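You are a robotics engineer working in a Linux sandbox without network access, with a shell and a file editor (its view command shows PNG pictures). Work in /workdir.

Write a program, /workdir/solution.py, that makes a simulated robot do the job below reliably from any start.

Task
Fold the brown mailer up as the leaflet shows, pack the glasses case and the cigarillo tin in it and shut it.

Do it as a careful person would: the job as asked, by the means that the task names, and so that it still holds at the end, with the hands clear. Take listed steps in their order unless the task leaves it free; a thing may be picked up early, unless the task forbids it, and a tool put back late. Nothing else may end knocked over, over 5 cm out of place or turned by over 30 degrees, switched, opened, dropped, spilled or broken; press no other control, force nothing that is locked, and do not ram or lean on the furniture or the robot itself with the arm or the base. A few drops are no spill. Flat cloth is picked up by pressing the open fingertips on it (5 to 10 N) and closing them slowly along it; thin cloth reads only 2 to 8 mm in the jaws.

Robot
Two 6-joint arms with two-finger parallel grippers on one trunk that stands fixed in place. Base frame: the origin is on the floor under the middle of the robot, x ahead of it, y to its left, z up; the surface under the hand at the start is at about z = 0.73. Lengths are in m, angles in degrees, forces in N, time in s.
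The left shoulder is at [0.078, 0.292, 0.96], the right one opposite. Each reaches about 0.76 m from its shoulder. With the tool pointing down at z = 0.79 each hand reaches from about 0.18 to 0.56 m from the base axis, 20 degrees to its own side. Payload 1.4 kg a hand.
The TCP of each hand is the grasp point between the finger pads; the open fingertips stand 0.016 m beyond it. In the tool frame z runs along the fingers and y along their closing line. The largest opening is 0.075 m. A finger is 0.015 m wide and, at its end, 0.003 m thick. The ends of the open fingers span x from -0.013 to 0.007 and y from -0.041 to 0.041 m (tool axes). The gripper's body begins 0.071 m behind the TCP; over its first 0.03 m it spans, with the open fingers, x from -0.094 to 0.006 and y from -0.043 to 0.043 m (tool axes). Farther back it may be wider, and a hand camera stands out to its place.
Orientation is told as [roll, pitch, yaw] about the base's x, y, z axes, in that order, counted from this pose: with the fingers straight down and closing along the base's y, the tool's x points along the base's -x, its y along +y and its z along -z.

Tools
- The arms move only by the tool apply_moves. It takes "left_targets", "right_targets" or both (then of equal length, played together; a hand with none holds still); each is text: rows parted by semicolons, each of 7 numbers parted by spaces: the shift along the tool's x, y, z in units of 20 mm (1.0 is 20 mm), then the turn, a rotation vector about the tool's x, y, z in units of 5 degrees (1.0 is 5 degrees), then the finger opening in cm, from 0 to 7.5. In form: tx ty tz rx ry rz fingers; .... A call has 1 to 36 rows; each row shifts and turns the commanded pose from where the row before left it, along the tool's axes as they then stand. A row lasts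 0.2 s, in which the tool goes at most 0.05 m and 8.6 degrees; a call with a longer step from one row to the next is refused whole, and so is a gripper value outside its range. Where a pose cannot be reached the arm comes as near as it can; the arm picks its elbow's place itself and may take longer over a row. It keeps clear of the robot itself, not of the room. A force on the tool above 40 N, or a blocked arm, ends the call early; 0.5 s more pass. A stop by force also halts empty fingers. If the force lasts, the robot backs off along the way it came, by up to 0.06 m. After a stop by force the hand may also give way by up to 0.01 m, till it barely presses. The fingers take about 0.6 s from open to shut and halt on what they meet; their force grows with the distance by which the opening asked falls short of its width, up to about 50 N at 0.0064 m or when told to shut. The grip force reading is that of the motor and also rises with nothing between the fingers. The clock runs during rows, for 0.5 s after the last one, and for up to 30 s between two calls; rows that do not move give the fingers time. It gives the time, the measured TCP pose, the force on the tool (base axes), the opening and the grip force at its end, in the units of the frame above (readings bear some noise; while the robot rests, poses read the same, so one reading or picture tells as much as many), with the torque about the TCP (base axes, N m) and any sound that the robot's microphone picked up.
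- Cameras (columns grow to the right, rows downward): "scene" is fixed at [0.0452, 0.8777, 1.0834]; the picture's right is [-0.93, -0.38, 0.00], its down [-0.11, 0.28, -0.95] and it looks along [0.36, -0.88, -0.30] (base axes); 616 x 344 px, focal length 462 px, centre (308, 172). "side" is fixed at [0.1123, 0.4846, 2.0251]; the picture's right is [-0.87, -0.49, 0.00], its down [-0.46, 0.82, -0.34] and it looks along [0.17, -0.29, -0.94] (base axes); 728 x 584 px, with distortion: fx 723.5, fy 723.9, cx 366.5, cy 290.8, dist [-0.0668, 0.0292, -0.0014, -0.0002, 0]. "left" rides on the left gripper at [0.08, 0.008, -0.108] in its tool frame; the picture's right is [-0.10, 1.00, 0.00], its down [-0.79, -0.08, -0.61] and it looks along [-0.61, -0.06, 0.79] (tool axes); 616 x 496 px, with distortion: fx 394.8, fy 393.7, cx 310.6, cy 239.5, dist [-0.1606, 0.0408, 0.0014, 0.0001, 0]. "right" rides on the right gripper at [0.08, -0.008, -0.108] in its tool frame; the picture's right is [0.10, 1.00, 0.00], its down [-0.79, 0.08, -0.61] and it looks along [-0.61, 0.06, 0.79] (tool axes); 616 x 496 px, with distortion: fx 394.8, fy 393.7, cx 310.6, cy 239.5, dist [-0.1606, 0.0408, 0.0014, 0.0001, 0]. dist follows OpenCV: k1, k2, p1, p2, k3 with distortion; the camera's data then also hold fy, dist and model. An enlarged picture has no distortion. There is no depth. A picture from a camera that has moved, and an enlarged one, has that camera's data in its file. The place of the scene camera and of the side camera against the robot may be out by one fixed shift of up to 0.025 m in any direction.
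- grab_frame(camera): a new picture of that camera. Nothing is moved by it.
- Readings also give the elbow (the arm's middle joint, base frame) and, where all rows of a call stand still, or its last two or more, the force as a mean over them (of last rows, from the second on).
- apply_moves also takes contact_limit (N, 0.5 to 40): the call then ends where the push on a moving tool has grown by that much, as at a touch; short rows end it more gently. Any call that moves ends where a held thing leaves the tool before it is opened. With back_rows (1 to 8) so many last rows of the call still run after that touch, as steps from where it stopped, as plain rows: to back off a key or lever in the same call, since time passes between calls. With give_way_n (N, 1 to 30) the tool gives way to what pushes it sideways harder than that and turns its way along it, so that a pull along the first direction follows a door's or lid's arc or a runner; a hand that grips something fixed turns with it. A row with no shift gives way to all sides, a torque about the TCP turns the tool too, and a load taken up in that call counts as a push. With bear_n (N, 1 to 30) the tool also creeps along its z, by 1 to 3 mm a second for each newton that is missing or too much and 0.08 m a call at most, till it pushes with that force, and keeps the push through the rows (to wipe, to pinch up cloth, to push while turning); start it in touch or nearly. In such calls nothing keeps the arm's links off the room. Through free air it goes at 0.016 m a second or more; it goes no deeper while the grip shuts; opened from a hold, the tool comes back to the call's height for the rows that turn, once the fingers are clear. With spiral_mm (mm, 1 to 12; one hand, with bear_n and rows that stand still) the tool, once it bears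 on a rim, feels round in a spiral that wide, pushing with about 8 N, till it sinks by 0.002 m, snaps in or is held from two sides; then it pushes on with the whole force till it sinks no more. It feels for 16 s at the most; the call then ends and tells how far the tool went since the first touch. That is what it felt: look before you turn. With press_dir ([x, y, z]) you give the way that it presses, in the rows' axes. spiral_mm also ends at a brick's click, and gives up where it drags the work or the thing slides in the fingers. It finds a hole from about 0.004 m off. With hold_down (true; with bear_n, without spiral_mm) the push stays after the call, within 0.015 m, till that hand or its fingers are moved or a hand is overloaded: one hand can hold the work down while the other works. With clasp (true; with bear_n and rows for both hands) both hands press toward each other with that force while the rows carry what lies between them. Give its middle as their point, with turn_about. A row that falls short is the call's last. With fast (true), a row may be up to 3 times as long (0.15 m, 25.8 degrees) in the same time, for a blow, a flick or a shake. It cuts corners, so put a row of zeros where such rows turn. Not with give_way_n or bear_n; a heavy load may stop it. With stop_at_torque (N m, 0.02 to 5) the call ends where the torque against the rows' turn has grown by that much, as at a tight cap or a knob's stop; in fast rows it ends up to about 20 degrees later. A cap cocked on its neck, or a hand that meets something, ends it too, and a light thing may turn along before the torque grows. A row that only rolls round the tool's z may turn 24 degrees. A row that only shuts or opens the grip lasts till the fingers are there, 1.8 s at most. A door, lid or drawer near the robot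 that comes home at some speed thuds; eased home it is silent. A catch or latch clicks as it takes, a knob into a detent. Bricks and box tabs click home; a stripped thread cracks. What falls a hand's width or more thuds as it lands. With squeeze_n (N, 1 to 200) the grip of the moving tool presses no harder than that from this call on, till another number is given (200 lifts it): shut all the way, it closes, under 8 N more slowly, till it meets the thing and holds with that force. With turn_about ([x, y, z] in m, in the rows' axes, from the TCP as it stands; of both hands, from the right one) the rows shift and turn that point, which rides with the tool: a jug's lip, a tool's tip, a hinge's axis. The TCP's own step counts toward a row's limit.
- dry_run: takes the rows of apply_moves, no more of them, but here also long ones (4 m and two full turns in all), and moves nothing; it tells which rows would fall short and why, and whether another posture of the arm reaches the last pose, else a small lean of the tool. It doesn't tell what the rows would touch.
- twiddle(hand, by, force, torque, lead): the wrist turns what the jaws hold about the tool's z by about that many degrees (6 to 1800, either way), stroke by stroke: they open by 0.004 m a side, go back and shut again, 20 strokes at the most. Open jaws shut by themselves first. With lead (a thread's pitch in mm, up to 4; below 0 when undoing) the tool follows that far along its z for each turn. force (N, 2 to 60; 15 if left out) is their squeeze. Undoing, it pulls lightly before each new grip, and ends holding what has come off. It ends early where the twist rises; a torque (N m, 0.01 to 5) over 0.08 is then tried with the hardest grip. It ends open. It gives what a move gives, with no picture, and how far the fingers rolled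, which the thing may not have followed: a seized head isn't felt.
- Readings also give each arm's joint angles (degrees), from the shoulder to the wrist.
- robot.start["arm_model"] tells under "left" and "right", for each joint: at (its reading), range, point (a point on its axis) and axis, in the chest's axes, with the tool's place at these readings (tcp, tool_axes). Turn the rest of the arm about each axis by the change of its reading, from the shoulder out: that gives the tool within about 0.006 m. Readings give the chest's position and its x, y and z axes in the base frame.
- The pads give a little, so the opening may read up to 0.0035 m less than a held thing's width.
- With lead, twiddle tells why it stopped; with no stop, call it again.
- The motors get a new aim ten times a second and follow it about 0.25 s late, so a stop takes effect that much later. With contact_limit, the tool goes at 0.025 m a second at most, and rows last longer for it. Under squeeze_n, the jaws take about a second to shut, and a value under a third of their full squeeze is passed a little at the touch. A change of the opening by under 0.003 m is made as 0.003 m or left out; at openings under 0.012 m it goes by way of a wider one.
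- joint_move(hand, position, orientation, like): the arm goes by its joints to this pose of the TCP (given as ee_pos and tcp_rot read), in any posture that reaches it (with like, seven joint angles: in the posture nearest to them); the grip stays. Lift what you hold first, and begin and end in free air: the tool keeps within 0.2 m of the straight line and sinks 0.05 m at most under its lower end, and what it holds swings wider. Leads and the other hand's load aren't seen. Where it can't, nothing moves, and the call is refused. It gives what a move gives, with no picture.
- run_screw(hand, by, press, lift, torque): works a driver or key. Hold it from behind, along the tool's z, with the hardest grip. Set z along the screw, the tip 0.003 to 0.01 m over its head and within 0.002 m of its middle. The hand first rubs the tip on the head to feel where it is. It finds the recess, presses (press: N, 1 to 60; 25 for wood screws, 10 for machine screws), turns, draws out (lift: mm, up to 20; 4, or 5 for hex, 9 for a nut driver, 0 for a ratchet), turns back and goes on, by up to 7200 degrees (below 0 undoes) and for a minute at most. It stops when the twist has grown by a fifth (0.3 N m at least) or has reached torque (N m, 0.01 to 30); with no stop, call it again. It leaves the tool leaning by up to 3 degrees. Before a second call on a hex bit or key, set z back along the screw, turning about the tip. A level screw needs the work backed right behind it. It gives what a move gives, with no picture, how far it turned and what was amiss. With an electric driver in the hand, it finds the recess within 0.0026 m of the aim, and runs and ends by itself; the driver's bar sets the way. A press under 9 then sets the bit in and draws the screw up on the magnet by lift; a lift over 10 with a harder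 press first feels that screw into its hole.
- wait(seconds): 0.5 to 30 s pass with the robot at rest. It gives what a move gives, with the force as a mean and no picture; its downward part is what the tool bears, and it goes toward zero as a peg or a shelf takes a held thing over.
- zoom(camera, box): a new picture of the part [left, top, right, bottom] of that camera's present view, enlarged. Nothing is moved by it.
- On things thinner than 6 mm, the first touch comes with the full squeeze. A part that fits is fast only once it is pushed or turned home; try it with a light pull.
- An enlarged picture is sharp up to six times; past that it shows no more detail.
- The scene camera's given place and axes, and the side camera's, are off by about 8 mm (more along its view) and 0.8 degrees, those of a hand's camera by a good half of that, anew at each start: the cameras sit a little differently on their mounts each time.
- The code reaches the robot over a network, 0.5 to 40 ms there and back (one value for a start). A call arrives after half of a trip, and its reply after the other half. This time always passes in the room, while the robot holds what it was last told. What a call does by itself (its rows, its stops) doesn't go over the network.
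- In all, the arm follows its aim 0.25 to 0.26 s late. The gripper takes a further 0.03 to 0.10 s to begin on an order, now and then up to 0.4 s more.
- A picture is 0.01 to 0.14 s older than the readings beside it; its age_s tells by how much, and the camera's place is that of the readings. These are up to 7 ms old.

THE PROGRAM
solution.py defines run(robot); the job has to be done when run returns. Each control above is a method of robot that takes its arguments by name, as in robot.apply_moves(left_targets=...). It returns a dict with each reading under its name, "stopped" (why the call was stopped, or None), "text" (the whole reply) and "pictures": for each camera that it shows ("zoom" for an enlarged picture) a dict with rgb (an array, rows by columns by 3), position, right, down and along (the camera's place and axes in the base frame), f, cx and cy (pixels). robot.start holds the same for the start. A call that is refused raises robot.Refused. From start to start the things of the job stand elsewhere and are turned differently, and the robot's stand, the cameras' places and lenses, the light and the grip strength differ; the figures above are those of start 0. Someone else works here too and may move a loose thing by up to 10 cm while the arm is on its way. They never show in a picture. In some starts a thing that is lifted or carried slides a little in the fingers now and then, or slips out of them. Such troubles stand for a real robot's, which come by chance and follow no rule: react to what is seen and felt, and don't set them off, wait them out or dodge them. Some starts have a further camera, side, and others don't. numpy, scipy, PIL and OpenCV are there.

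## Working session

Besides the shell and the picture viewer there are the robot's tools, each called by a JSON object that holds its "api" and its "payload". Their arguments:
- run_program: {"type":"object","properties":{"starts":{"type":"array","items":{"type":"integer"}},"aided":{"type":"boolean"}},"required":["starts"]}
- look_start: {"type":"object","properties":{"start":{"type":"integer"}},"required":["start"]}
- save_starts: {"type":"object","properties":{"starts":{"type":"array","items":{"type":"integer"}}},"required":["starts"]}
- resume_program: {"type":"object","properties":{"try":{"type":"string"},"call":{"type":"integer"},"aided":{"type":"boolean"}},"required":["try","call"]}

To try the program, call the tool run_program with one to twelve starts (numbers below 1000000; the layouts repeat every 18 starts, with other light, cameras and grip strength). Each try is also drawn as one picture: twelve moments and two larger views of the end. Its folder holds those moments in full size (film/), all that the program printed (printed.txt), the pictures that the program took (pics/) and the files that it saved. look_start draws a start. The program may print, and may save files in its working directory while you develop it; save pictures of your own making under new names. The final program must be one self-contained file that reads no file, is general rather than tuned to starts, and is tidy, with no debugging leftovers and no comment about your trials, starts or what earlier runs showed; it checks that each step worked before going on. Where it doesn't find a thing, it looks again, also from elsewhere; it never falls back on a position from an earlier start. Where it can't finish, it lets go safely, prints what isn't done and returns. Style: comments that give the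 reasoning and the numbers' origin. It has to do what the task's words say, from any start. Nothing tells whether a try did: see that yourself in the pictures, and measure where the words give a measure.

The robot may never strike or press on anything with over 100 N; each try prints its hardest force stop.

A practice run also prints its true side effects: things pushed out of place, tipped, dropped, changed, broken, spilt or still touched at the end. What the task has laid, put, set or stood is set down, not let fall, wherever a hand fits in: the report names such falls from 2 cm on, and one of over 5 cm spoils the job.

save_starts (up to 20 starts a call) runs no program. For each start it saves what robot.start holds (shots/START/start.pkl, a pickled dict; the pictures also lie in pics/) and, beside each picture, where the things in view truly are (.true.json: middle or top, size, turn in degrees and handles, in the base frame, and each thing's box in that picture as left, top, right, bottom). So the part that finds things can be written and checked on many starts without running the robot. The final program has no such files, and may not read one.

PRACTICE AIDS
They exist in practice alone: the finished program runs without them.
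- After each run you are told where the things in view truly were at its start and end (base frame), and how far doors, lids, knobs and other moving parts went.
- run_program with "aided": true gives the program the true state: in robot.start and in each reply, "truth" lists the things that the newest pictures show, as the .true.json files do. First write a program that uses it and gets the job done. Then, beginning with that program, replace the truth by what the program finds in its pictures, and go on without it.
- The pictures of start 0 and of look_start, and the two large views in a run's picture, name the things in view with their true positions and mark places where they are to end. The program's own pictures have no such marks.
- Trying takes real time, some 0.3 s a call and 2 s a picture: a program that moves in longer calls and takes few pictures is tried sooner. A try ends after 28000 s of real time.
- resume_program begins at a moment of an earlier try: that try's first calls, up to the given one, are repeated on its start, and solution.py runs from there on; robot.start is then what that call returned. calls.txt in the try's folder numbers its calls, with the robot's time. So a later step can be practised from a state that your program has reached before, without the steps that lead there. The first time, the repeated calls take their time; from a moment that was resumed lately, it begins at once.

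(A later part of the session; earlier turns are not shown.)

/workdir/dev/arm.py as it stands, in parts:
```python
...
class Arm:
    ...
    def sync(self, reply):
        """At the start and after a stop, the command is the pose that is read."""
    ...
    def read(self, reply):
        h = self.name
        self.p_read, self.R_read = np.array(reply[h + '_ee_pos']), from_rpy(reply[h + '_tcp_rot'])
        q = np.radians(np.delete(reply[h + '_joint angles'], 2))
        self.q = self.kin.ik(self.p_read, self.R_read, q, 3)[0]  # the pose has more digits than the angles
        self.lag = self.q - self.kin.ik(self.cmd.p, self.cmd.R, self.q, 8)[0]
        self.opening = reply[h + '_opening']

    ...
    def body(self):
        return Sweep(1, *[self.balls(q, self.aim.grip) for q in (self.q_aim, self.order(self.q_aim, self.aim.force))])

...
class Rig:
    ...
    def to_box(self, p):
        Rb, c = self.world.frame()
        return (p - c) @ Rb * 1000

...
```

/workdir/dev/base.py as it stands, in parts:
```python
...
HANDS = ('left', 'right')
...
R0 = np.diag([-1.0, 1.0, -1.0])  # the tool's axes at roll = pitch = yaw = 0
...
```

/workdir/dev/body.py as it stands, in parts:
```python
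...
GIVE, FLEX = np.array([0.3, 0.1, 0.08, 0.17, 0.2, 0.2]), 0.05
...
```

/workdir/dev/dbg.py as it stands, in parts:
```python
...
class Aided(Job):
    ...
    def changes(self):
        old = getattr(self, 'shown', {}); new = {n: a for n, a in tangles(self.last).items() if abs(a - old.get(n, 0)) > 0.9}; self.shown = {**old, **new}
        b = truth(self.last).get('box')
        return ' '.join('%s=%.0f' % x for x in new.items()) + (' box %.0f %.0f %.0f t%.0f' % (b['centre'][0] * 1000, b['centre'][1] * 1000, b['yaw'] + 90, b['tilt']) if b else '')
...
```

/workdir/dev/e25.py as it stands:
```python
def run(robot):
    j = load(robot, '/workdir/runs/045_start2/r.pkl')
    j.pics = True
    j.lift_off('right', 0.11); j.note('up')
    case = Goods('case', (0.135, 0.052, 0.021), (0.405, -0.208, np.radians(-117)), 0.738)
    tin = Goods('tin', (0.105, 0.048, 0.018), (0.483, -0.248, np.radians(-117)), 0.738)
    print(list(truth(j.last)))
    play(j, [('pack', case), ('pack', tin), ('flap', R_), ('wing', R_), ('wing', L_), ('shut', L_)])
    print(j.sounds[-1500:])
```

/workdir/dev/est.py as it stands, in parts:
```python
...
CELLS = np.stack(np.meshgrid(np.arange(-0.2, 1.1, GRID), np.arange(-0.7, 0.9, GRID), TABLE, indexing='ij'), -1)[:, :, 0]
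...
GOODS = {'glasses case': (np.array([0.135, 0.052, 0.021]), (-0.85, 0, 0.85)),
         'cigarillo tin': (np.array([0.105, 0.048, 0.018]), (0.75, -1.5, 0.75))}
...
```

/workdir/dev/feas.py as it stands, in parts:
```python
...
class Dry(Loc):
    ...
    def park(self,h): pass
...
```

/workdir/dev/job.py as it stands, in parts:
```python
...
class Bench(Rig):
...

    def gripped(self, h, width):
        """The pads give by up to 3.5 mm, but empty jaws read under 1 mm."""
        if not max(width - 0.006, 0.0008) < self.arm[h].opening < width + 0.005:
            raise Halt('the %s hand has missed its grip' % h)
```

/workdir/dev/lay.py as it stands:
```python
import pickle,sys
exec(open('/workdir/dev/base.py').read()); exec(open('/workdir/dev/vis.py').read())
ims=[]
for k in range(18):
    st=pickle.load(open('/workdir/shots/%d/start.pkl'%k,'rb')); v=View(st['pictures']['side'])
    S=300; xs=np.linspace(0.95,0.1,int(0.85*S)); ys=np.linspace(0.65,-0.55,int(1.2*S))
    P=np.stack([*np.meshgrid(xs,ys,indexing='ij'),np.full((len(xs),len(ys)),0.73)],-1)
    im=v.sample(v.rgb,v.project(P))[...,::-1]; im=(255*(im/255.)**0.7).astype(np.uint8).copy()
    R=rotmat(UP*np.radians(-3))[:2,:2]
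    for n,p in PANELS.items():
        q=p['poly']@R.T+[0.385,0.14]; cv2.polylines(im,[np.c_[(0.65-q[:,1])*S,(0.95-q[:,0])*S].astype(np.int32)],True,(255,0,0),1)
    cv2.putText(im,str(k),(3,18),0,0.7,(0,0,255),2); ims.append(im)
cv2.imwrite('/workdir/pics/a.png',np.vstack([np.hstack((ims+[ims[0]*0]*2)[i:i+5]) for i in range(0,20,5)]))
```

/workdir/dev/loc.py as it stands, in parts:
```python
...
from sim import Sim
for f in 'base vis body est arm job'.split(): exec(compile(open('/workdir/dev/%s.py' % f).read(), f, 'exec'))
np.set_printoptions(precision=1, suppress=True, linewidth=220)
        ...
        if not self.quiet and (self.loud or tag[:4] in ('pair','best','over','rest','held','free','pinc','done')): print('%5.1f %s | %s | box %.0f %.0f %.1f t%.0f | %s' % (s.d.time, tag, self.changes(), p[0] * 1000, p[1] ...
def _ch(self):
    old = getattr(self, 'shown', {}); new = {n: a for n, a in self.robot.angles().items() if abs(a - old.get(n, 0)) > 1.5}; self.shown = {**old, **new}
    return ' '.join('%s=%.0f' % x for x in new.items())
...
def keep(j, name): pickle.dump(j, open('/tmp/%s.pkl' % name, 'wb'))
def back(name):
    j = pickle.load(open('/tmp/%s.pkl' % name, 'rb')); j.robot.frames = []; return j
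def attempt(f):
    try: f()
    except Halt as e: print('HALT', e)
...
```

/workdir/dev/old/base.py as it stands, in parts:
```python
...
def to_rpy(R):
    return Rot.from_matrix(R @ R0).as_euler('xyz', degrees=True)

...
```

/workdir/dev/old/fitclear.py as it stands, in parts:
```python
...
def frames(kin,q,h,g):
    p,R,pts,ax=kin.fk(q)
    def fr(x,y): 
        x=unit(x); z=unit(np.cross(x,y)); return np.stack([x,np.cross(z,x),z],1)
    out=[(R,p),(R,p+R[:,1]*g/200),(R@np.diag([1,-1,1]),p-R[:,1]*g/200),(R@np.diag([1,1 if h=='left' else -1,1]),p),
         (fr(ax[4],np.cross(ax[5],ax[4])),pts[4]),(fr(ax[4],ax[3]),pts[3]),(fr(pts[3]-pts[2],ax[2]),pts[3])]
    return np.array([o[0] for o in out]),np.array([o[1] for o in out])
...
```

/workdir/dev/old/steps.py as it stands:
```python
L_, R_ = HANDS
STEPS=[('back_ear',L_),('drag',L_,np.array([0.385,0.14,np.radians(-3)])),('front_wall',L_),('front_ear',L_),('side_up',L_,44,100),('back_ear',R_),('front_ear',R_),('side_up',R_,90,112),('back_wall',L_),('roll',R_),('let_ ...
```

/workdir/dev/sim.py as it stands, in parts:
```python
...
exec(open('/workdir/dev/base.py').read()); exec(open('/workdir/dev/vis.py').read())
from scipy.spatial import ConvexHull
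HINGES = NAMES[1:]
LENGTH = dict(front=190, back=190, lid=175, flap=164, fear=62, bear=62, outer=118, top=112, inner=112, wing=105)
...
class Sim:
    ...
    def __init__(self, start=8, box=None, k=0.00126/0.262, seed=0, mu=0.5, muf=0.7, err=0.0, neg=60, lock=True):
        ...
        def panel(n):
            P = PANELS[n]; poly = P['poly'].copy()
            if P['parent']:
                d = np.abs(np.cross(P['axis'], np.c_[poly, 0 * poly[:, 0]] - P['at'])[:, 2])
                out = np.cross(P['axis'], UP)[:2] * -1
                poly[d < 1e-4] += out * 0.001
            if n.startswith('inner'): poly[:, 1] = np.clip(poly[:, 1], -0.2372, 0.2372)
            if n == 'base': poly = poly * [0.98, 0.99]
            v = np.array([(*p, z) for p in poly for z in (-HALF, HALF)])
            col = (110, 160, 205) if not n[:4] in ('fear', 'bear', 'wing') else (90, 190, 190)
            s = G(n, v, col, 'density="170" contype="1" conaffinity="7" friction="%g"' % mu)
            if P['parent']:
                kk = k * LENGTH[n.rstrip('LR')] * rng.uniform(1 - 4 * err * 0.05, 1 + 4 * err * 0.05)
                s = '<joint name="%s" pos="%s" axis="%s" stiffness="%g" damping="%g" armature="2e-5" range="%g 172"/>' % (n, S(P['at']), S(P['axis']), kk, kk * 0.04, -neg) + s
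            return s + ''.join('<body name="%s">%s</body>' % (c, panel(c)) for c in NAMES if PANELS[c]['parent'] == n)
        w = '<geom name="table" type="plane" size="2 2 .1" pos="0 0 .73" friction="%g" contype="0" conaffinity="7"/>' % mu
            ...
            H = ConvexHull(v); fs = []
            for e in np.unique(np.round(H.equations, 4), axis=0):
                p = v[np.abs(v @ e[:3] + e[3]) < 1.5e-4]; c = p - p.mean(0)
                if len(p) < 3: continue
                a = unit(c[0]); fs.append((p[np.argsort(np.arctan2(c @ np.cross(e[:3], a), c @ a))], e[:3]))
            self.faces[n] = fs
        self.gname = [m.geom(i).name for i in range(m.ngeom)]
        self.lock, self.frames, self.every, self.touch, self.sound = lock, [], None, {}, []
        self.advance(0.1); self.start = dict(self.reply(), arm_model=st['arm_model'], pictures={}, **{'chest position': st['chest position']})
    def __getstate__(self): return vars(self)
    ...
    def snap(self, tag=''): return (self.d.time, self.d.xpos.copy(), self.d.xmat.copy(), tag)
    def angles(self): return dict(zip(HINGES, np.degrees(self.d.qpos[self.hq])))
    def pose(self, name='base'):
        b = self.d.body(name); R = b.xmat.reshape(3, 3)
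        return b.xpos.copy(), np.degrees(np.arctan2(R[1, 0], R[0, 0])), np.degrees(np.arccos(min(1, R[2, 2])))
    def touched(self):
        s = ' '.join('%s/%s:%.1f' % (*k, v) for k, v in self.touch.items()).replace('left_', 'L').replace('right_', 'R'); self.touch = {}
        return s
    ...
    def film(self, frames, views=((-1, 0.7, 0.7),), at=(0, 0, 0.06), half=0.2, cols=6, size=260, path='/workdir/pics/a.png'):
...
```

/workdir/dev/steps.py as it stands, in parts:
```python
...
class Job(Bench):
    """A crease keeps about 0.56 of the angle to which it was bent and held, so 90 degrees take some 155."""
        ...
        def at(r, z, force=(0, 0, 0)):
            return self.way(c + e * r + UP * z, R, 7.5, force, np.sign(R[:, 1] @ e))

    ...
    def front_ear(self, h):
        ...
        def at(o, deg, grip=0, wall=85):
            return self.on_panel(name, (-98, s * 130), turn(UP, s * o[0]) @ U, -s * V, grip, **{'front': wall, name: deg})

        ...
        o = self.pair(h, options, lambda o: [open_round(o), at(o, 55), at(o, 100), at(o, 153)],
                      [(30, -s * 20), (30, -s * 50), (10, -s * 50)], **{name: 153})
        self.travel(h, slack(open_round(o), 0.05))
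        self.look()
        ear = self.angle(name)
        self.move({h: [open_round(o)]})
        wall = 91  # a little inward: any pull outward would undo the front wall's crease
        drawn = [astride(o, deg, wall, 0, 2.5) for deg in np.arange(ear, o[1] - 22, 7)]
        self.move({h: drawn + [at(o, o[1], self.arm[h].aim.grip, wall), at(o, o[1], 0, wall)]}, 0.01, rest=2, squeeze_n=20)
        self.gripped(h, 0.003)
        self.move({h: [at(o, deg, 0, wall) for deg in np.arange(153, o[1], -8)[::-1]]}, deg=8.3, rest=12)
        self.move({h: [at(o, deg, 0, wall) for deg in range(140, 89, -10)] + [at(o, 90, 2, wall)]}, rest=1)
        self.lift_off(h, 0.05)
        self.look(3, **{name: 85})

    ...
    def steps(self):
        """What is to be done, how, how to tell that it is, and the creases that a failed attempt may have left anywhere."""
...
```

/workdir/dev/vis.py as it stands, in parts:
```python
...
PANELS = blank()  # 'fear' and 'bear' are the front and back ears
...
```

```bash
            self.move({h: [slack(ways[0])._replace(grip=3)]}, 0.015)
            self.move({h: [slack(ways[0])]}, rest=2, squeeze_n=50)
            self.gripped(h, 0.003)
            if start > 18:  # the lid is off the table, so the mailer now fits where the last steps need it
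                self.place = FINAL_PLACE + [max(0, min(self.place[0] - FINAL_PLACE[0], 0.01)), 0, 0]
            if not self.in_place():
                hold, was = self.arm[g].aim, self.world.pose
                self.lift_off(g, 0.02)
                self.slide({h: slack(ways[0]), g: self.arm[g].aim})
                self.look(8, 4, back=start)
                hold = self.carried(hold, was, self.world.pose)
                self.move({g: [slack(hold), hold]}, 0.01)
                ways = stroke(start, pitch)[0]
            self.move({h: ways}, rest=3)
            if end > 88:
                break
            back = ways[::-1][:1 + int(8 * 24 / (end - start))]
            self.move({h: back + [slack(back[-1])._replace(grip=3)]}, rest=1)
            self.look(3, back=0.37 * end)
        else:
            raise Halt('the back wall does not stay up')
        self.move({h: [self.on_ear(h, 91, 45, 0, -10 * UP)]})
        self.lift_off(g, 0.11)
        self.look(3, 5, back=89)

    def roll(self, h):
        """Rolls a side wall over its two ears with the corner in the open jaws, pinches it, and presses its tabs home."""
        s, n = SIDE[h], LETTER[h]
        e, outer, hook = s * V, self.angle('outer' + n), self.angle('top' + n, 'inner' + n)

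        def at(u, pitch, v, z, tilt, grip, inward, down):
            return self.way((u, s * v, z), lean(0, pitch, -s * tilt), grip, -e * inward - UP * down, s)

        def swing(o):
            """The inner finger leads the hook over the ears, the outer one brings the wall up behind it."""
            ways, low = [], min(outer, 60)
            for a in np.linspace(low - 10, 82, 14):
                k, r, need = [np.interp(a, (low, low + 17, 82), x) for x in ((hook, hook + 8, max(70, hook + 8)), (22, 22, 28), (0.3, 2, 2.7))]
                along, t = rise(e, a + k)
                p = self.inner_hinge(h, 0, a, 10) + UP * 1.5 + along * r - t * 1.5
                span = np.clip(p[2] - 30, 0, 42)
                ways.append(at(*o, p @ e + span, p[2] - span, 45, span / 7, -need * t @ e, -need * t[2]))
            return ways

        def close(o):
            keys = [(*o, 47, 45, 6, 2.5, 2), (*o, 48, 30, 5.4, 3, 2.5), (*o, 47, 15, 4.8, 3, 3),
                    (22, 44, 43, 5, 4, 2.5, 4), (26, 47, 36, 0, 3.2, 2, 4), (26, 47, 30, 0, 2.4, 1, 2)]
            return [at(u, pitch, 99.7, *k) for u, pitch, *k in via(keys, 16)]

        def heel(z, grip, down=0):
            """At a pitch of 47 degrees the gripper's heel reaches the wall's ridge while the fingers still pinch its foot."""
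            return self.way((-36, s * 94.8, z), lean(0, 47), grip, -down * UP, tip=HEEL)

        def plan(o):
            return few(swing(o), 3) + few(close(o), 3) + [heel(70, 0, 14)]

        options = [(15, 40), (20, 46), (5, 32)]
        if self.rolled:
            o = self.pair(h, options, plan, [(-10, -s * 30), (-10, -s * 50), (10, -s * 40)], LID)
        else:  # the other hand holds the back wall
            o = self.best(h, options, plan, off=LID)
        self.travel(h, slack(swing(o)[0], 0.02))
        self.look()
        self.move({h: swing(o) + close(o)}, 0.01)
        self.heard = ''
        for _ in range(3):
            self.move({h: [heel(86, 1.6), heel(90, 0)]}, rest=4, squeeze_n=50)
            for down in (3, 10):
                if self.arm[h].opening < 0.0105 and 'click' not in self.heard:  # two walls and an ear are 9 mm
                    self.move({h: [heel(73, 0, down)]}, 0.005, rest=2, squeeze_n=5)  # the light pinch keeps the tabs over the slots
            if 'click' in self.heard:
                break
        clicked = 'click' in self.heard
        self.let_go(h)
        self.look(5, 1 if clicked else 20, **{k + n: 90 if clicked else 65 for k in ('outer', 'top', 'inner')}, **{'fear' + n: 90, 'bear' + n: 90})
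        if not clicked and self.angle('outer' + n, 'top' + n, 'inner' + n) < 260:
            raise Halt('the tabs did not click')
        self.rolled.append(h)

    def first_side(self):
        if self.angle('back') < 80 or not self.holding('left'):
            self.back_wall('left')
        self.roll('right')
        self.let_go('left')
        self.look(3, 3, back=89, bearL=self.angle('bearL'))

    def pack(self, name):
        """Lays the thing lengthwise in the middle of the box, on what is in it already."""
        h, size = 'right', GOODS[name][0]
        width, level = size[1] * 100, TABLE + 2 * HALF + sum(GOODS[n][0][2] for n in self.packed)

        def jaws(pose, floor, end, slant, grip):
            """Across its width, slanting toward one end so that the box's walls are missed; the tips 3 mm above what it lies on."""
            R = rotmat(UP * (pose[2] + np.pi * end)) @ lean(0, slant)
            return Way([*pose[:2], floor + 0.003] + unit(R[:, 0] * [1, 1, 0]) * 0.002 - R @ (TIP + [0.005, 0, 0]), R, grip)

        def pick(o):
            return jaws(self.goods[name], floor, *o, 7.5)

        def put(o, grip=0, up=0):
            return slack(jaws([*self.to_base([-2, 0, 0])[:2], self.world.pose[2] + np.pi / 2], level, 0, o[1], grip), up)

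        self.park('left')
        if name not in self.goods:
            raise Lost('the %s is not to be seen' % name)
        high = TABLE + 0.095 - level  # the walls are 68 mm high
        for _ in range(4):  # until it is seen, from just above, where the hand has gone for it
            on_board = name in self.board and np.linalg.norm((self.goods[name] - self.board[name])[:2]) < 0.03
            floor = TABLE + BOARD * on_board
            o = self.best(h, [(end, slant) for slant in (20, 30, 10, 40) for end in (0, 1)], lambda o: [pick(o), put(o, width, high), put(o, width)])
            self.travel(h, slack(pick(o), 0.06))
            was, now = self.goods[name], find_goods(self.world, [self.view(h)], name, floor)
            if now is None:
                raise Lost('the %s is not where it was' % name)
            now[2] -= np.pi * np.round((now[2] - was[2]) / np.pi)
            self.goods[name] = now
            if (np.abs(now - was) < [0.015, 0.015, 0.2]).all():
                break
        w = pick(o)
        self.move({h: [slack(w, 0.025)]})
        self.settle(h)
        self.move({h: [w]}, 0.008)
        self.move({h: [w._replace(grip=0)]}, rest=4, squeeze_n=25)
        self.gripped(h, size[1])
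        self.move({h: [slack(w, 0.035)._replace(grip=0)]}, carrying=True)
        load = np.array([[*(w.R.T @ (UP * 0.007 + unit(w.R[:, 0] * [1, 1, 0]) * d) + TIP), 0.025] for d in (-0.05, 0, 0.05)])
        self.travel(h, self.nudged(put(o, 0, high), [-35, -200, 0]), load)
        self.look()
        self.gripped(h, size[1])
        self.move({h: [self.nudged(put(o, 0, high), -20 * U), put(o, 0, high)]}, carrying=True)
        self.settle(h, carrying=True)
        self.move({h: [put(o, 0, 0.012), put(o, 0, -0.002)]}, 0.012, rest=1, carrying=True)
        self.move({h: [put(o, width + 0.7)]}, rest=2)
        self.move({h: [put(o, width + 0.7, high), self.nudged(put(o, width + 0.7, high), [-20, -20, 10])]})
        if not self.inside(name, self.look(3)):
            raise Lost('the %s is not in the box' % name)
        self.packed.append(name)

    def inside(self, name, views):
        """Whether some view shows 15 square cm of that thing's colour through the box's mouth."""
        for view in views:
            Rc, eye, _ = self.world.camera(view, self.world.x)
            mouth = np.array([self.to_base([u, v, 68]) for u, v in ((-59, -92), (59, -92), (59, 92), (-59, 92))])
            C = (mouth - eye) @ Rc
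            if C[:, 2].min() > 0.02:
                shown = cv2.fillConvexPoly(np.zeros_like(view.hidden), view.pix(C).astype(np.int32), 1) & coloured(view, name)
                if shown.sum() * (C[:, 2].mean() / view.f[0]) ** 2 > 0.0015 * 0.5:
                    return True
        return False

    def flap(self, h):
        """Bends the flap to about 105 degrees only: its spring against the front wall is what keeps the lid shut."""
        s = SIDE[h]

        def at(o, deg, grip=0, pull=0, lid=0):
            D = turn(UP, s * o[0])
            return self.on_panel('flap', (241.5 + 22, s * 45), D @ -U, D @ V * s, grip, pull * U, TIP, lid=lid, flap=deg)

        def path(o):
            start = self.angle('flap')
            return [at(o, deg, 0, np.interp(deg - start, (0, 15), (0, 2.2))) for deg in np.linspace(start, o[1], 15)]

        def astride(grip, back=0):
            w = at(o, self.angle('flap'), grip, 0, self.angle('lid'))
            return w._replace(p=w.p - w.R[:, 2] * back)

        o = self.pair(h, [(slant, top) for top in (104, 94, 84) for slant in (90, 78, 66)], lambda o: few(path(o)),
                      [(-59, -s * 30), (-59, -s * 50)], enough=0.004, flap=105, lid=3)
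        self.travel(h, astride(4, 0.06))
        self.look()
        self.move({h: [astride(4)]}, 0.02)
        self.settle(h)
        self.move({h: [astride(0)]}, rest=2, squeeze_n=50)
        self.gripped(h, 0.003)
        self.work(h, path(o), 0.02, rest=8)
        self.work(h, [at(o, deg) for deg in np.linspace(o[1], 0.56 * o[1], 7)[1:]], 0.02)
        self.let_go(h, 3, 0.06)
        self.world.expect(3, lid=0)
        self.look(3, flap=0.55 * o[1])

    def wing(self, h):
        """One finger pushes the wing round, then the jaws pinch it against the lid, so that it stays past 90 degrees."""
        s, name = SIDE[h], 'wing' + LETTER[h]

        def at(o, deg, need=0, off=0, grip=7.5):
            """The front finger's innermost corner on the wing's outer face; the lid gives by 3 degrees a newton."""
            lid = self.angle('lid') + 3 * need * np.cos(np.radians(deg))
            R, t = [a[NAMES.index(name)] for a in fold({**self.world.angles(), name: deg, 'lid': lid})]
            hand = lean(s * o[0], 0, -s * o[1])
            tip = TIP + [-0.005 * s * np.sign(hand[1, 0]), -np.sign(hand[0, 1]) * grip / 200, 0]
            spot = [187, s * (87.5 + np.interp(deg, (140, 175), (44, 30))), -np.interp(deg, (0, 90), (6, 1.5)) - off]
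            return self.way(R @ spot + t * 1000, hand, grip, R @ [0, s * 0.15 * (deg < 100), 1] * need, tip=tip)

        def plan(o):
            return [at(o, 0, 0, 14)] + [at(o, deg, 3.2) for deg in (0, 50, 90, 125)] + [at(o, 175, 0, 0, 0.6)]

        o = self.pair(h, [(90, 45), (90, 38), (-90, 75), (-90, 68), (90, 32), (-90, 62)], plan,
                      [(-59, -s * 30), (-59, -s * 50), (-59, s * 25)], ('flap',), **{name: 160})
        self.travel(h, self.nudged(at(o, self.angle(name), 0, 14), s * 40 * V))
        self.look()
        start = self.angle(name)
        self.move({h: [at(o, start, 0, 14)]})
        ways = [at(o, deg, np.interp(deg - start, (0, 15), (1, 3.2))) for deg in np.linspace(start, 125, 20)]
        ways += [at(o, deg, need, 0, grip) for deg, need, grip in via([(130, 3.2, 7), (145, 3, 3.5), (160, 1, 1.8), (175, 0, 0.6)], 10)]
        self.work(h, ways, 0.01)
        self.move({h: [ways[-1]._replace(grip=0)]}, rest=10, squeeze_n=12)
        back = [at(o, deg, 0, 3, grip) for deg, grip in via([(160, 2.5), (135, 5), (110, 7), (85, 7.5)], 7)]
        self.work(h, back + [self.nudged(back[-1], s * 40 * V)], 0.025)
        self.world.expect(3, lid=self.angle('lid'))
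        self.look(3, **{name: 98})

    def on_lid(self, h, roll, lid, flap, pitch, r, spare, load, back):
        """One fingertip on the flap, r from its crease, the other on the lid or spare short of it: the jaws hold the corner.

        They push mostly downward, by that share (load) of the lid's crease, since the box slides under a level push."""
        Rs, ts = fold({**self.world.angles(), 'lid': lid, 'flap': flap})
        (A, a), (B, b) = [(Rs[NAMES.index(n)], ts[NAMES.index(n)] * 1000) for n in ('lid', 'flap')]
        hinge, front, across = A @ [127, 0, -1.5] + a, B @ [241.5 + r, 0, -1.5] + b, turn(V, -pitch) @ U
        span = min((hinge - front) @ A[:, 2] / (across @ A[:, 2]) + spare, 75)
        middle = front + across * span / 2
        lever = (front if spare else middle) - hinge
        down = (load * MOMENT * 175 + back * lever[2]) / -lever[0]
        return self.way(middle, turn(V, -pitch) @ lean(-SIDE[h] * 90, 0, -SIDE[h] * roll), span / 10, U * back - UP * down)

    def shut(self, h):
        """Curls the flap under while bringing the lid down, so that flap and wings enter the box, then presses the lid home."""
        s = SIDE[h]

        def path(o):
            lid, flap, pitch = self.angle('lid'), self.angle('flap'), o[1]
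            keys = [(12, 88, pitch, 42, 16, 0.7, 1), (18, 100, pitch - 3, 41, 8, 0.8, 1.5), (27, 110, pitch - 6, 40, 2, 0.8, 1.5),
                    (38, 117, -4, 39, 0, 0.8, 1), (47, 118, 5, 38, 0, 0.8, 1), (55, 118, 13, 38, 0, 0.8, 1),
                    (63, 118, 20, 38, 0, 0.8, 1), (70, 118, 25, 38, 0, 0.8, 1)]
            keys = [(lid, flap, pitch, 42, 26, 0, 0), (lid + 8, flap + 16, pitch, 42, 22, 0.4, 0)] + [k for k in keys if k[0] > lid + 8]
            return [self.on_lid(h, o[0], *k) for k in via(keys, 28)]

        def press(lid, pitch, r, grip, force):
            """The rear finger on the lid, r from its crease."""
            along, t = rise(U, 90 + lid)
            return self.way([59, 0, 69.5] + along * r - t * 1.5, turn(V, -pitch) @ lean(-s * 90, 0, -s * o[0]), grip, t * force, s)

        self.park(OTHER[h])
        if self.holding(h):
            self.lift_off(h)
        o = (0, 0)
        if self.angle('lid') < 65:
            o = self.best(h, [(roll, pitch) for pitch in (0, 8, 16) for roll in (0, 10, 20)], lambda o: [slack(path(o)[0], 0.015)] + few(path(o), 7))
            self.travel(h, slack(path(o)[0], 0.015))
            self.look()
            home = [press(*k) for k in via([(71, 20, 66, 6, 4), (72, 8, 66, 7.5, 5), (77, -2, 66, 7.5, 6), (84, -6, 66, 7.5, 7), (90, -8, 66, 7.5, 8)], 9)]
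            self.move({h: path(o)}, 0.012, squeeze_n=8)
            self.move({h: home}, 0.01, rest=3)
            self.move({h: [slack(home[-1]), slack(home[-1], 0.05)]})
            self.world.expect(3, wingL=92, wingR=92)
            self.look(5, 10, lid=88, flap=90)
            if self.angle('lid') < 65:
                raise Halt('the lid sprang open')
        w = press(91, 0, 98, 0, 9)
        self.travel(h, slack(w, 0.05))
        self.move({h: [slack(w), w]}, 0.012, rest=12)
        self.move({h: [slack(w), slack(w, 0.1)]})
        self.look(3, 5, lid=90)

    def steps(self):
        """What is to be done, how, how to tell that it is, and the creases that a failed attempt may have left anywhere."""
        L, R = HANDS

        def crease(what, act, least, *names, also=()):
            return what, act, lambda: self.angle(*names) >= least, names + also

        def to_place():
            if self.place is None:
                self.place = self.working_place()
            self.drag()

        return [
            ('find the mailer', self.calibrate, lambda: self.table is not None, ()),
            crease('fold the left back ear', lambda: self.back_ear(L), 65, 'bearL'),
            ('slide the blank within reach', to_place, lambda: self.place is not None and self.in_place(1.5), ()),
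            crease('raise the front wall', lambda: self.front_wall(L), 84, 'front', also=('fearL', 'fearR')),
            crease('fold the left front ear', lambda: self.front_ear(L), 72, 'fearL', also=('front',)),
            crease('crease the left side', lambda: self.side_up(L, 44, 100), 55, 'outerL', 'topL', 'innerL'),
            crease('fold the right back ear', lambda: self.back_ear(R), 65, 'bearR'),
            crease('fold the right front ear', lambda: self.front_ear(R), 72, 'fearR', also=('front',)),
            crease('crease the right side', lambda: self.side_up(R, 90, 112), 80, 'outerR', 'topR', 'innerR'),
            ('raise the back wall and roll the right side', self.first_side, lambda: R in self.rolled, ('back', 'outerR', 'topR')),
            ('roll the left side', lambda: self.roll(L), lambda: L in self.rolled, ('outerL', 'topL')),
            *[('pack the ' + n, lambda n=n: self.pack(n), lambda n=n: n in self.packed, ()) for n in GOODS],
            crease('fold the flap', lambda: self.flap(R), 42, 'flap', also=('lid',)),
            crease('fold the right wing', lambda: self.wing(R), 88, 'wingR', also=('lid',)),
            crease('fold the left wing', lambda: self.wing(L), 88, 'wingL', also=('lid',)),
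            crease('shut the lid', lambda: self.shut(L), 87, 'lid', also=('flap',))]

    def hands_off(self):
        """Frees both hands and raises them; goods that are still in the jaws are set down first."""
        for h, arm in self.arm.items():
            low = (arm.aim.p + arm.aim.R @ TIP)[2] - TABLE
            if arm.aim.grip == 0 and arm.opening > 0.03:
                self.move({h: [slack(arm.aim, 0.003 - low)]}, 0.01)
            if low < 0.2:
                self.let_go(h, max(arm.opening * 100 + 0.7, 3) if arm.opening < 0.065 else 7.5, 0.04)

    def recover(self, trouble, creases):
        self.hands_off()
        self.world.expect(25, **{n: self.angle(n) for n in creases})
        if not isinstance(trouble, Lost):
            return self.look(8)
        if self.table is not None:
            for h in HANDS:
                self.park(h)
            self.survey()

    def attempt(self, what, act, done, creases):
        """Up to four tries at one step, each from what is seen after the last."""
        trouble = None
        for _ in range(4):
            try:
                if trouble:
                    self.recover(trouble, creases)
                    trouble = None
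                if not done():
                    if not self.in_place(3):
                        self.drag()
                    act()
                if done():
                    return
            except (Halt, self.robot.Refused) as error:
                trouble = error
        raise Halt(trouble or 'it does not stay')


FINAL_PLACE = np.array([0.378, 0.17, 0])  # from here both arms reach round the standing lid, and clear the beam at the rolls


def run(robot):
    job = Job(robot)
    todo = job.steps()
    try:
        while todo:
            job.attempt(*todo[0])
            todo.pop(0)
    except Halt as why:
        print('Not done: %s (%s).' % (', '.join(step[0] for step in todo), why))
    try:
        job.hands_off()
        for h in HANDS:
            job.park(h)
    except (Halt, robot.Refused) as why:
        print('The hands could not be parked (%s).' % why)
EOF
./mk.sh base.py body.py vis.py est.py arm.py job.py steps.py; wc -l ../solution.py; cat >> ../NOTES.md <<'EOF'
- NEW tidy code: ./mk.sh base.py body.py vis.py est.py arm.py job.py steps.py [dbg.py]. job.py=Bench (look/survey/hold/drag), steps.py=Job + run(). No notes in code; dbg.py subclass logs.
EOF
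```

```text
18 glasses case *[0 1 0] r[0 1 0] s[-1  2  2] 18 cigarillo tin *[-1  1  0] r[-1  1  0] 19 glasses case *[-1  6  1] r[-1  6  1] s[ 0 12  5] 19 cigarillo tin *[-1  4  1] r[-1  4  1] s[ 2 14  1] 29 glasses case *[2 2 1] r[-2  3  0] s[2 2 1] 29 cigarillo tin *[-2  1  1] r[ 0  0 -1] r[-2  1  1] s[2 1 2] l[-23   0 -55] 34 glasses case *[-2  4  1] r[-2  4  1] l[0 3 2] s[-1  6 -1] 34 cigarillo tin *[-2  4  0] r[-2  4  0] r[-2  4  3] s[ 1 10  0] 1789 ../solution.py
```

```bash
cd /workdir/dev; df -h /workdir | tail -1; du -sh ../runs; ls ../runs/047_start18 ../runs/047_start18/pics | head -24 | tr '\n' ' '; rm -f t3.py t4.py t5.py t6.py t7.py e25.py e26.py feas.py lay.py
python3 - <<'EOF'
s=open('sim.py').read()
s=s.replace("P = PANELS[n]; poly = P['poly'].copy()","P = PANELS[n]._asdict(); poly = P['outline'].copy()").replace("PANELS[c]['parent']","PANELS[c].parent")
s=s.replace("from scipy.spatial import ConvexHull\n","def to_rpy(R): return Rotation.from_matrix(R @ R0.T).as_euler('xyz', degrees=True)\n")
s=s.replace("exec(open('/workdir/dev/vis.py').read())","exec(open('/workdir/dev/body.py').read()); exec(open('/workdir/dev/vis.py').read())")
s=s.replace("pictures={}, **{'chest","pictures={'scene': st['pictures']['scene']}, **{'chest")
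open('sim.py','w').write(s)
s=open('loc.py').read()
a=s.index("for f in 'base"); b=s.index("def _ch(self)")
s=s[:a]+'''for f in 'base body vis est arm job steps'.split(): exec(compile(open('/workdir/dev/%s.py' % f).read(), f, 'exec'))
np.set_printoptions(precision=1, suppress=True, linewidth=220)
GIVE = np.zeros(6); FLEX = 0
def find_goods(world, views, name, floor):
    p, yaw, tilt = views[0].pose(name.split()[-1]); return np.array([p[0], p[1], np.radians(yaw)])
class Loc(Job):
    loud = False
    def __init__(self, sim, err=0):
        Job.__init__(self, sim); self.err = err
        for h in HANDS:
            self.world.x[self.world.at[h]] = 0; self.arm[h].sync(sim.start)
            sim.off[h] = err * np.radians([0.12, 0.12, 0.15, 0.25, 0.25, 0.6]) * sim.rng.normal(size=6)
        self.look()
    def view(self, h): return self.robot
    def inside(self, name, views): return np.abs(self.to_box(self.robot.pose(name.split()[-1])[0])).max() < 45
    def survey(self):
        self.look(); self.goods = {n: find_goods(0, [self.robot], n, 0) for n in GOODS}
    def calibrate(self):
        self.survey(); self.board = dict(self.goods); self.table = np.ones(CELLS.shape[:2], np.float32)
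        if getattr(self, 'foot', None): self.table = np.maximum(self.foot - CELLS[..., 0], 0).astype(np.float32)
        for h in HANDS: self.park(h)
    def look(self, *a, **k):
        s, W = self.robot, self.world
        p, yaw, tilt = s.pose(); n = s.rng.normal
        W.x[W.at['box']] = [p[0] + n() * self.err * 0.0006, p[1] + n() * self.err * 0.0006, np.radians(yaw + n() * self.err * 0.4)]
        W.x[W.at['fold']] = np.radians([a + (abs(a) > 3) * n() * self.err * 2 for a in s.angles().values()])
    def move(self, *a, **k):
        f = sys._getframe(1)
        while f.f_code.co_name in ('work', 'push_over') and f.f_back: f = f.f_back
        try: Job.move(self, *a, **k)
        finally:
            if f.f_code.co_name not in ('travel', 'lift_off', 'hold'): self.note('%s:%d' % (f.f_code.co_name, f.f_lineno), self.loud)
    def note(self, tag, show=True):
        s = self.robot; p, yaw, tilt = s.pose(); s.frames.append(s.snap(tag[:30]))
        for k in [k for k in s.touch if k[0] == 'board' and k[1] in ('case', 'tin')]: del s.touch[k]
        t = s.touched()
        if show: print('%5.1f %s | %s | box %.0f %.0f %.1f t%.0f | %s' % (s.d.time, tag, self.changes(), p[0] * 1000, p[1] * 1000, yaw, tilt, t if self.loud else ''))
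    def recover(self, trouble, creases):
        print('   TROUBLE', trouble); Job.recover(self, trouble, creases)
'''+s[b:].replace('j.inB','j.to_box')
open('loc.py','w').write(s)
EOF
cat > t2.py <<'EOF'
exec(open('/workdir/dev/loc.py').read())
import os
k0=int(sys.argv[1]); k1=int(sys.argv[2]); tag=os.environ.get('TAG','a')
j=Loc(Sim(int(os.environ.get('START',2)),seed=int(os.environ.get('SEED',0)),err=float(os.environ.get('ERR',0))),float(os.environ.get('ERR',0))) if k0==0 else back('%s%d'%(tag,k0)); s=j.robot
j.loud=len(sys.argv)>3; j.foot=float(os.environ.get('FOOT',0))
def go():
    for k,st in list(enumerate(j.steps()))[k0:k1]:
        t=time.time(); j.attempt(*st); j.note('%d %s (%.0fs)'%(k,st[0],time.time()-t)); keep(j,'%s%d'%(tag,k+1))
attempt(go)
s.film((s.frames+[s.snap()])[-12:],half=0.22)
EOF
(timeout 550 python3 t2.py 0 99 > /tmp/oa 2>&1 &  TAG=b START=0 FOOT=0.65 timeout 550 python3 t2.py 0 99 > /tmp/ob 2>&1; wait); cat /tmp/oa /tmp/ob | cut -c1-200
```

```text
/dev/vda        252G  2.5G   79G   4% /
627M	../runs
../runs/047_start18: calls.txt film film.png pics printed.txt rec.pkl solution.py  ../runs/047_start18/pics: 000_left.json 000_left.png 000_right.json 000_right.png 000_scene.json 000_scene.png 000_side.json 000_side.png 002_left.json 002_left.png 003_right.json 003_right.png 005_left.json 005_left.png   4.5 0 find the mailer (1s) |  | box 346 140 -16.0 t0 | 
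 33.6 1 fold the left back ear (6s) | bearL=87 | box 346 140 -16.1 t0 | 
 50.2 2 slide the blank within reach (6s) |  | box 381 170 -2.1 t0 | 
 83.7 3 raise the front wall (10s) | front=91 fearL=-29 fearR=-31 | box 397 170 -5.2 t0 | 
101.1 4 fold the left front ear (5s) | fearL=86 | box 397 170 -5.3 t0 | 
146.6 5 crease the left side (10s) | outerL=23 topL=33 innerL=11 | box 397 170 -5.1 t0 | 
176.4 6 fold the right back ear (9s) | bearR=88 | box 397 170 -5.0 t0 | 
   TROUBLE the right hand has missed its grip
214.0 7 fold the right front ear (12s) | fearR=83 | box 393 172 -6.1 t0 | 
HALT it does not stay
  4.3 0 find the mailer (1s) |  | box 273 217 -15.0 t0 | 
 32.5 1 fold the left back ear (5s) | bearL=86 | box 273 217 -15.1 t0 | 
 47.9 2 slide the blank within reach (6s) |  | box 334 170 1.0 t0 | 
 81.4 3 raise the front wall (10s) | front=91 fearL=-29 fearR=-32 | box 350 171 -2.0 t0 | 
 98.2 4 fold the left front ear (4s) | fearL=87 | box 350 172 -1.9 t0 | 
156.9 5 crease the left side (12s) | outerL=23 topL=32 innerL=11 | box 351 170 -1.7 t0 | 
186.7 6 fold the right back ear (9s) | bearR=87 | box 351 171 -1.5 t0 | 
   TROUBLE the right hand has missed its grip
   TROUBLE the right hand has missed its grip
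239.6 7 fold the right front ear (18s) | fearR=85 | box 347 173 -1.9 t0 | 
HALT it does not stay
```

```bash
cd /workdir/dev; sed -i 's/    def gripped(self, h, width):/    def gripped(self, h, width, more=0.005):/; s/< width + 0.005:/< width + more:/' job.py; python3 - <<'EOF'
s=open('steps.py').read()
s=s.replace("""squeeze_n=20)
        self.gripped(h, 0.003)""","""squeeze_n=20)
        self.gripped(h, 0.003, 0.015)  # the ear may still lie slantwise in the jaws""")
open('steps.py','w').write(s)
EOF
timeout 550 python3 t2.py 8 9 v 2>&1 | cut -c1-170 | head -24;  timeout 550 python3 t2.py 5 6 v 2>&1 | cut -c1-170 | head -24
```

```text
222.5 raise_edge:29 |  | box 393 172 -5.9 t0 | base/Lfp0:27.2
223.2 raise_edge:32 |  | box 393 172 -5.9 t0 | base/Lfp0:27.3
225.0 raise_edge:34 |  | box 393 172 -5.8 t0 | base/Lfp0:27.3 Rfm0/table:11.5
225.9 raise_edge:35 |  | box 393 172 -5.8 t0 | Rfm0/table:9.9 base/Lfp0:27.5 innerR/Rfm0:5.7
229.4 raise_edge:36 | outerR=2 topR=32 innerR=24 | box 393 172 -5.8 t0 | Rfm0/table:2.1 base/Lfp0:27.6 innerR/Rfm0:5.5
231.5 raise_edge:37 | outerR=-0 topR=11 innerR=7 | box 392 172 -5.7 t0 | base/Lfp0:27.5 innerR/Rfm0:3.5
232.4 side_up:165 |  | box 392 172 -5.7 t0 | base/Lfp0:26.3
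233.3 side_up:165 | topR=9 innerR=5 | box 392 172 -5.6 t0 | base/Lfp0:26.3 innerR/Rfp0:0.4
245.1 side_up:165 | topR=12 innerR=7 | box 392 172 -5.2 t0 | base/Lfp0:29.7 innerR/Rfp0:0.3 innerR/Rfm0:4.3
248.8 side_up:166 |  | box 391 172 -5.1 t0 | base/Lfp0:27.4
251.8 side_up:165 | topR=10 | box 391 172 -5.0 t0 | base/Lfp0:27.4 innerR/Rfp0:0.3
263.6 side_up:165 | topR=12 | box 390 172 -4.6 t0 | base/Lfp0:28.4 innerR/Rfp0:0.3 innerR/Rfm0:3.6
267.3 side_up:166 |  | box 390 172 -4.4 t0 | base/Lfp0:27.3
270.3 side_up:165 | topR=11 | box 389 172 -4.4 t0 | base/Lfp0:27.3 innerR/Rfp0:0.4
282.1 side_up:165 | topR=13 | box 389 172 -3.9 t0 | base/Lfp0:27.4 innerR/Rfp0:0.2 innerR/Rfm0:3.6
285.8 side_up:166 |  | box 388 172 -3.8 t0 | base/Lfp0:27.3
288.8 side_up:165 | topR=11 | box 388 172 -3.7 t0 | base/Lfp0:27.3 innerR/Rfp0:0.4
300.6 side_up:165 | topR=13 | box 387 172 -3.3 t0 | base/Lfp0:27.1 innerR/Rfp0:0.4 innerR/Rfm0:3.7
304.3 side_up:166 |  | box 387 172 -3.2 t0 | base/Lfp0:27.1
HALT it does not stay
109.6 raise_edge:29 |  | box 397 170 -5.3 t0 | base/Rfm0:19.5
110.3 raise_edge:32 |  | box 397 170 -5.3 t0 | base/Rfm0:18.0
112.1 raise_edge:34 |  | box 397 170 -5.3 t0 | base/Rfm0:18.0 Lfp0/table:7.3
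113.2 raise_edge:35 |  | box 397 170 -5.3 t0 | Lfp0/table:8.3 base/Rfm0:18.1 innerL/Lfp0:5.8
116.7 raise_edge:36 | topL=39 innerL=29 | box 397 170 -5.3 t0 | Lfp0/table:4.3 base/Rfm0:18.1 innerL/Lfp0:5.6
118.8 raise_edge:37 | topL=15 innerL=9 | box 397 170 -5.3 t0 | base/Rfm0:20.9 innerL/Lfp0:3.1
119.7 side_up:165 |  | box 397 170 -5.3 t0 | base/Rfm0:18.1
120.6 side_up:165 |  | box 397 170 -5.3 t0 | base/Rfm0:18.2 innerL/Lfm0:0.1
129.2 side_up:165 |  | box 397 170 -5.1 t0 | base/Rfm0:29.5 innerL/Lfm0:0.1 innerL/Lfp0:2.5
132.3 side_up:166 |  | box 397 170 -5.1 t0 | base/Rfm0:17.9
134.9 side_up:165 |  | box 397 170 -5.1 t0 | base/Rfm0:18.2 innerL/Lfm0:0.1
143.5 side_up:165 | outerL=48 topL=67 innerL=27 | box 397 170 -5.1 t0 | base/Rfm0:24.1 innerL/Lfm0:0.1 innerL/Lfp0:3.1
146.6 side_up:166 | outerL=23 topL=33 innerL=11 | box 397 170 -5.1 t0 | base/Rfm0:26.5 innerL/Lfp0:2.6
146.6 5 crease the left side (10s) |  | box 397 170 -5.1 t0 | 
```

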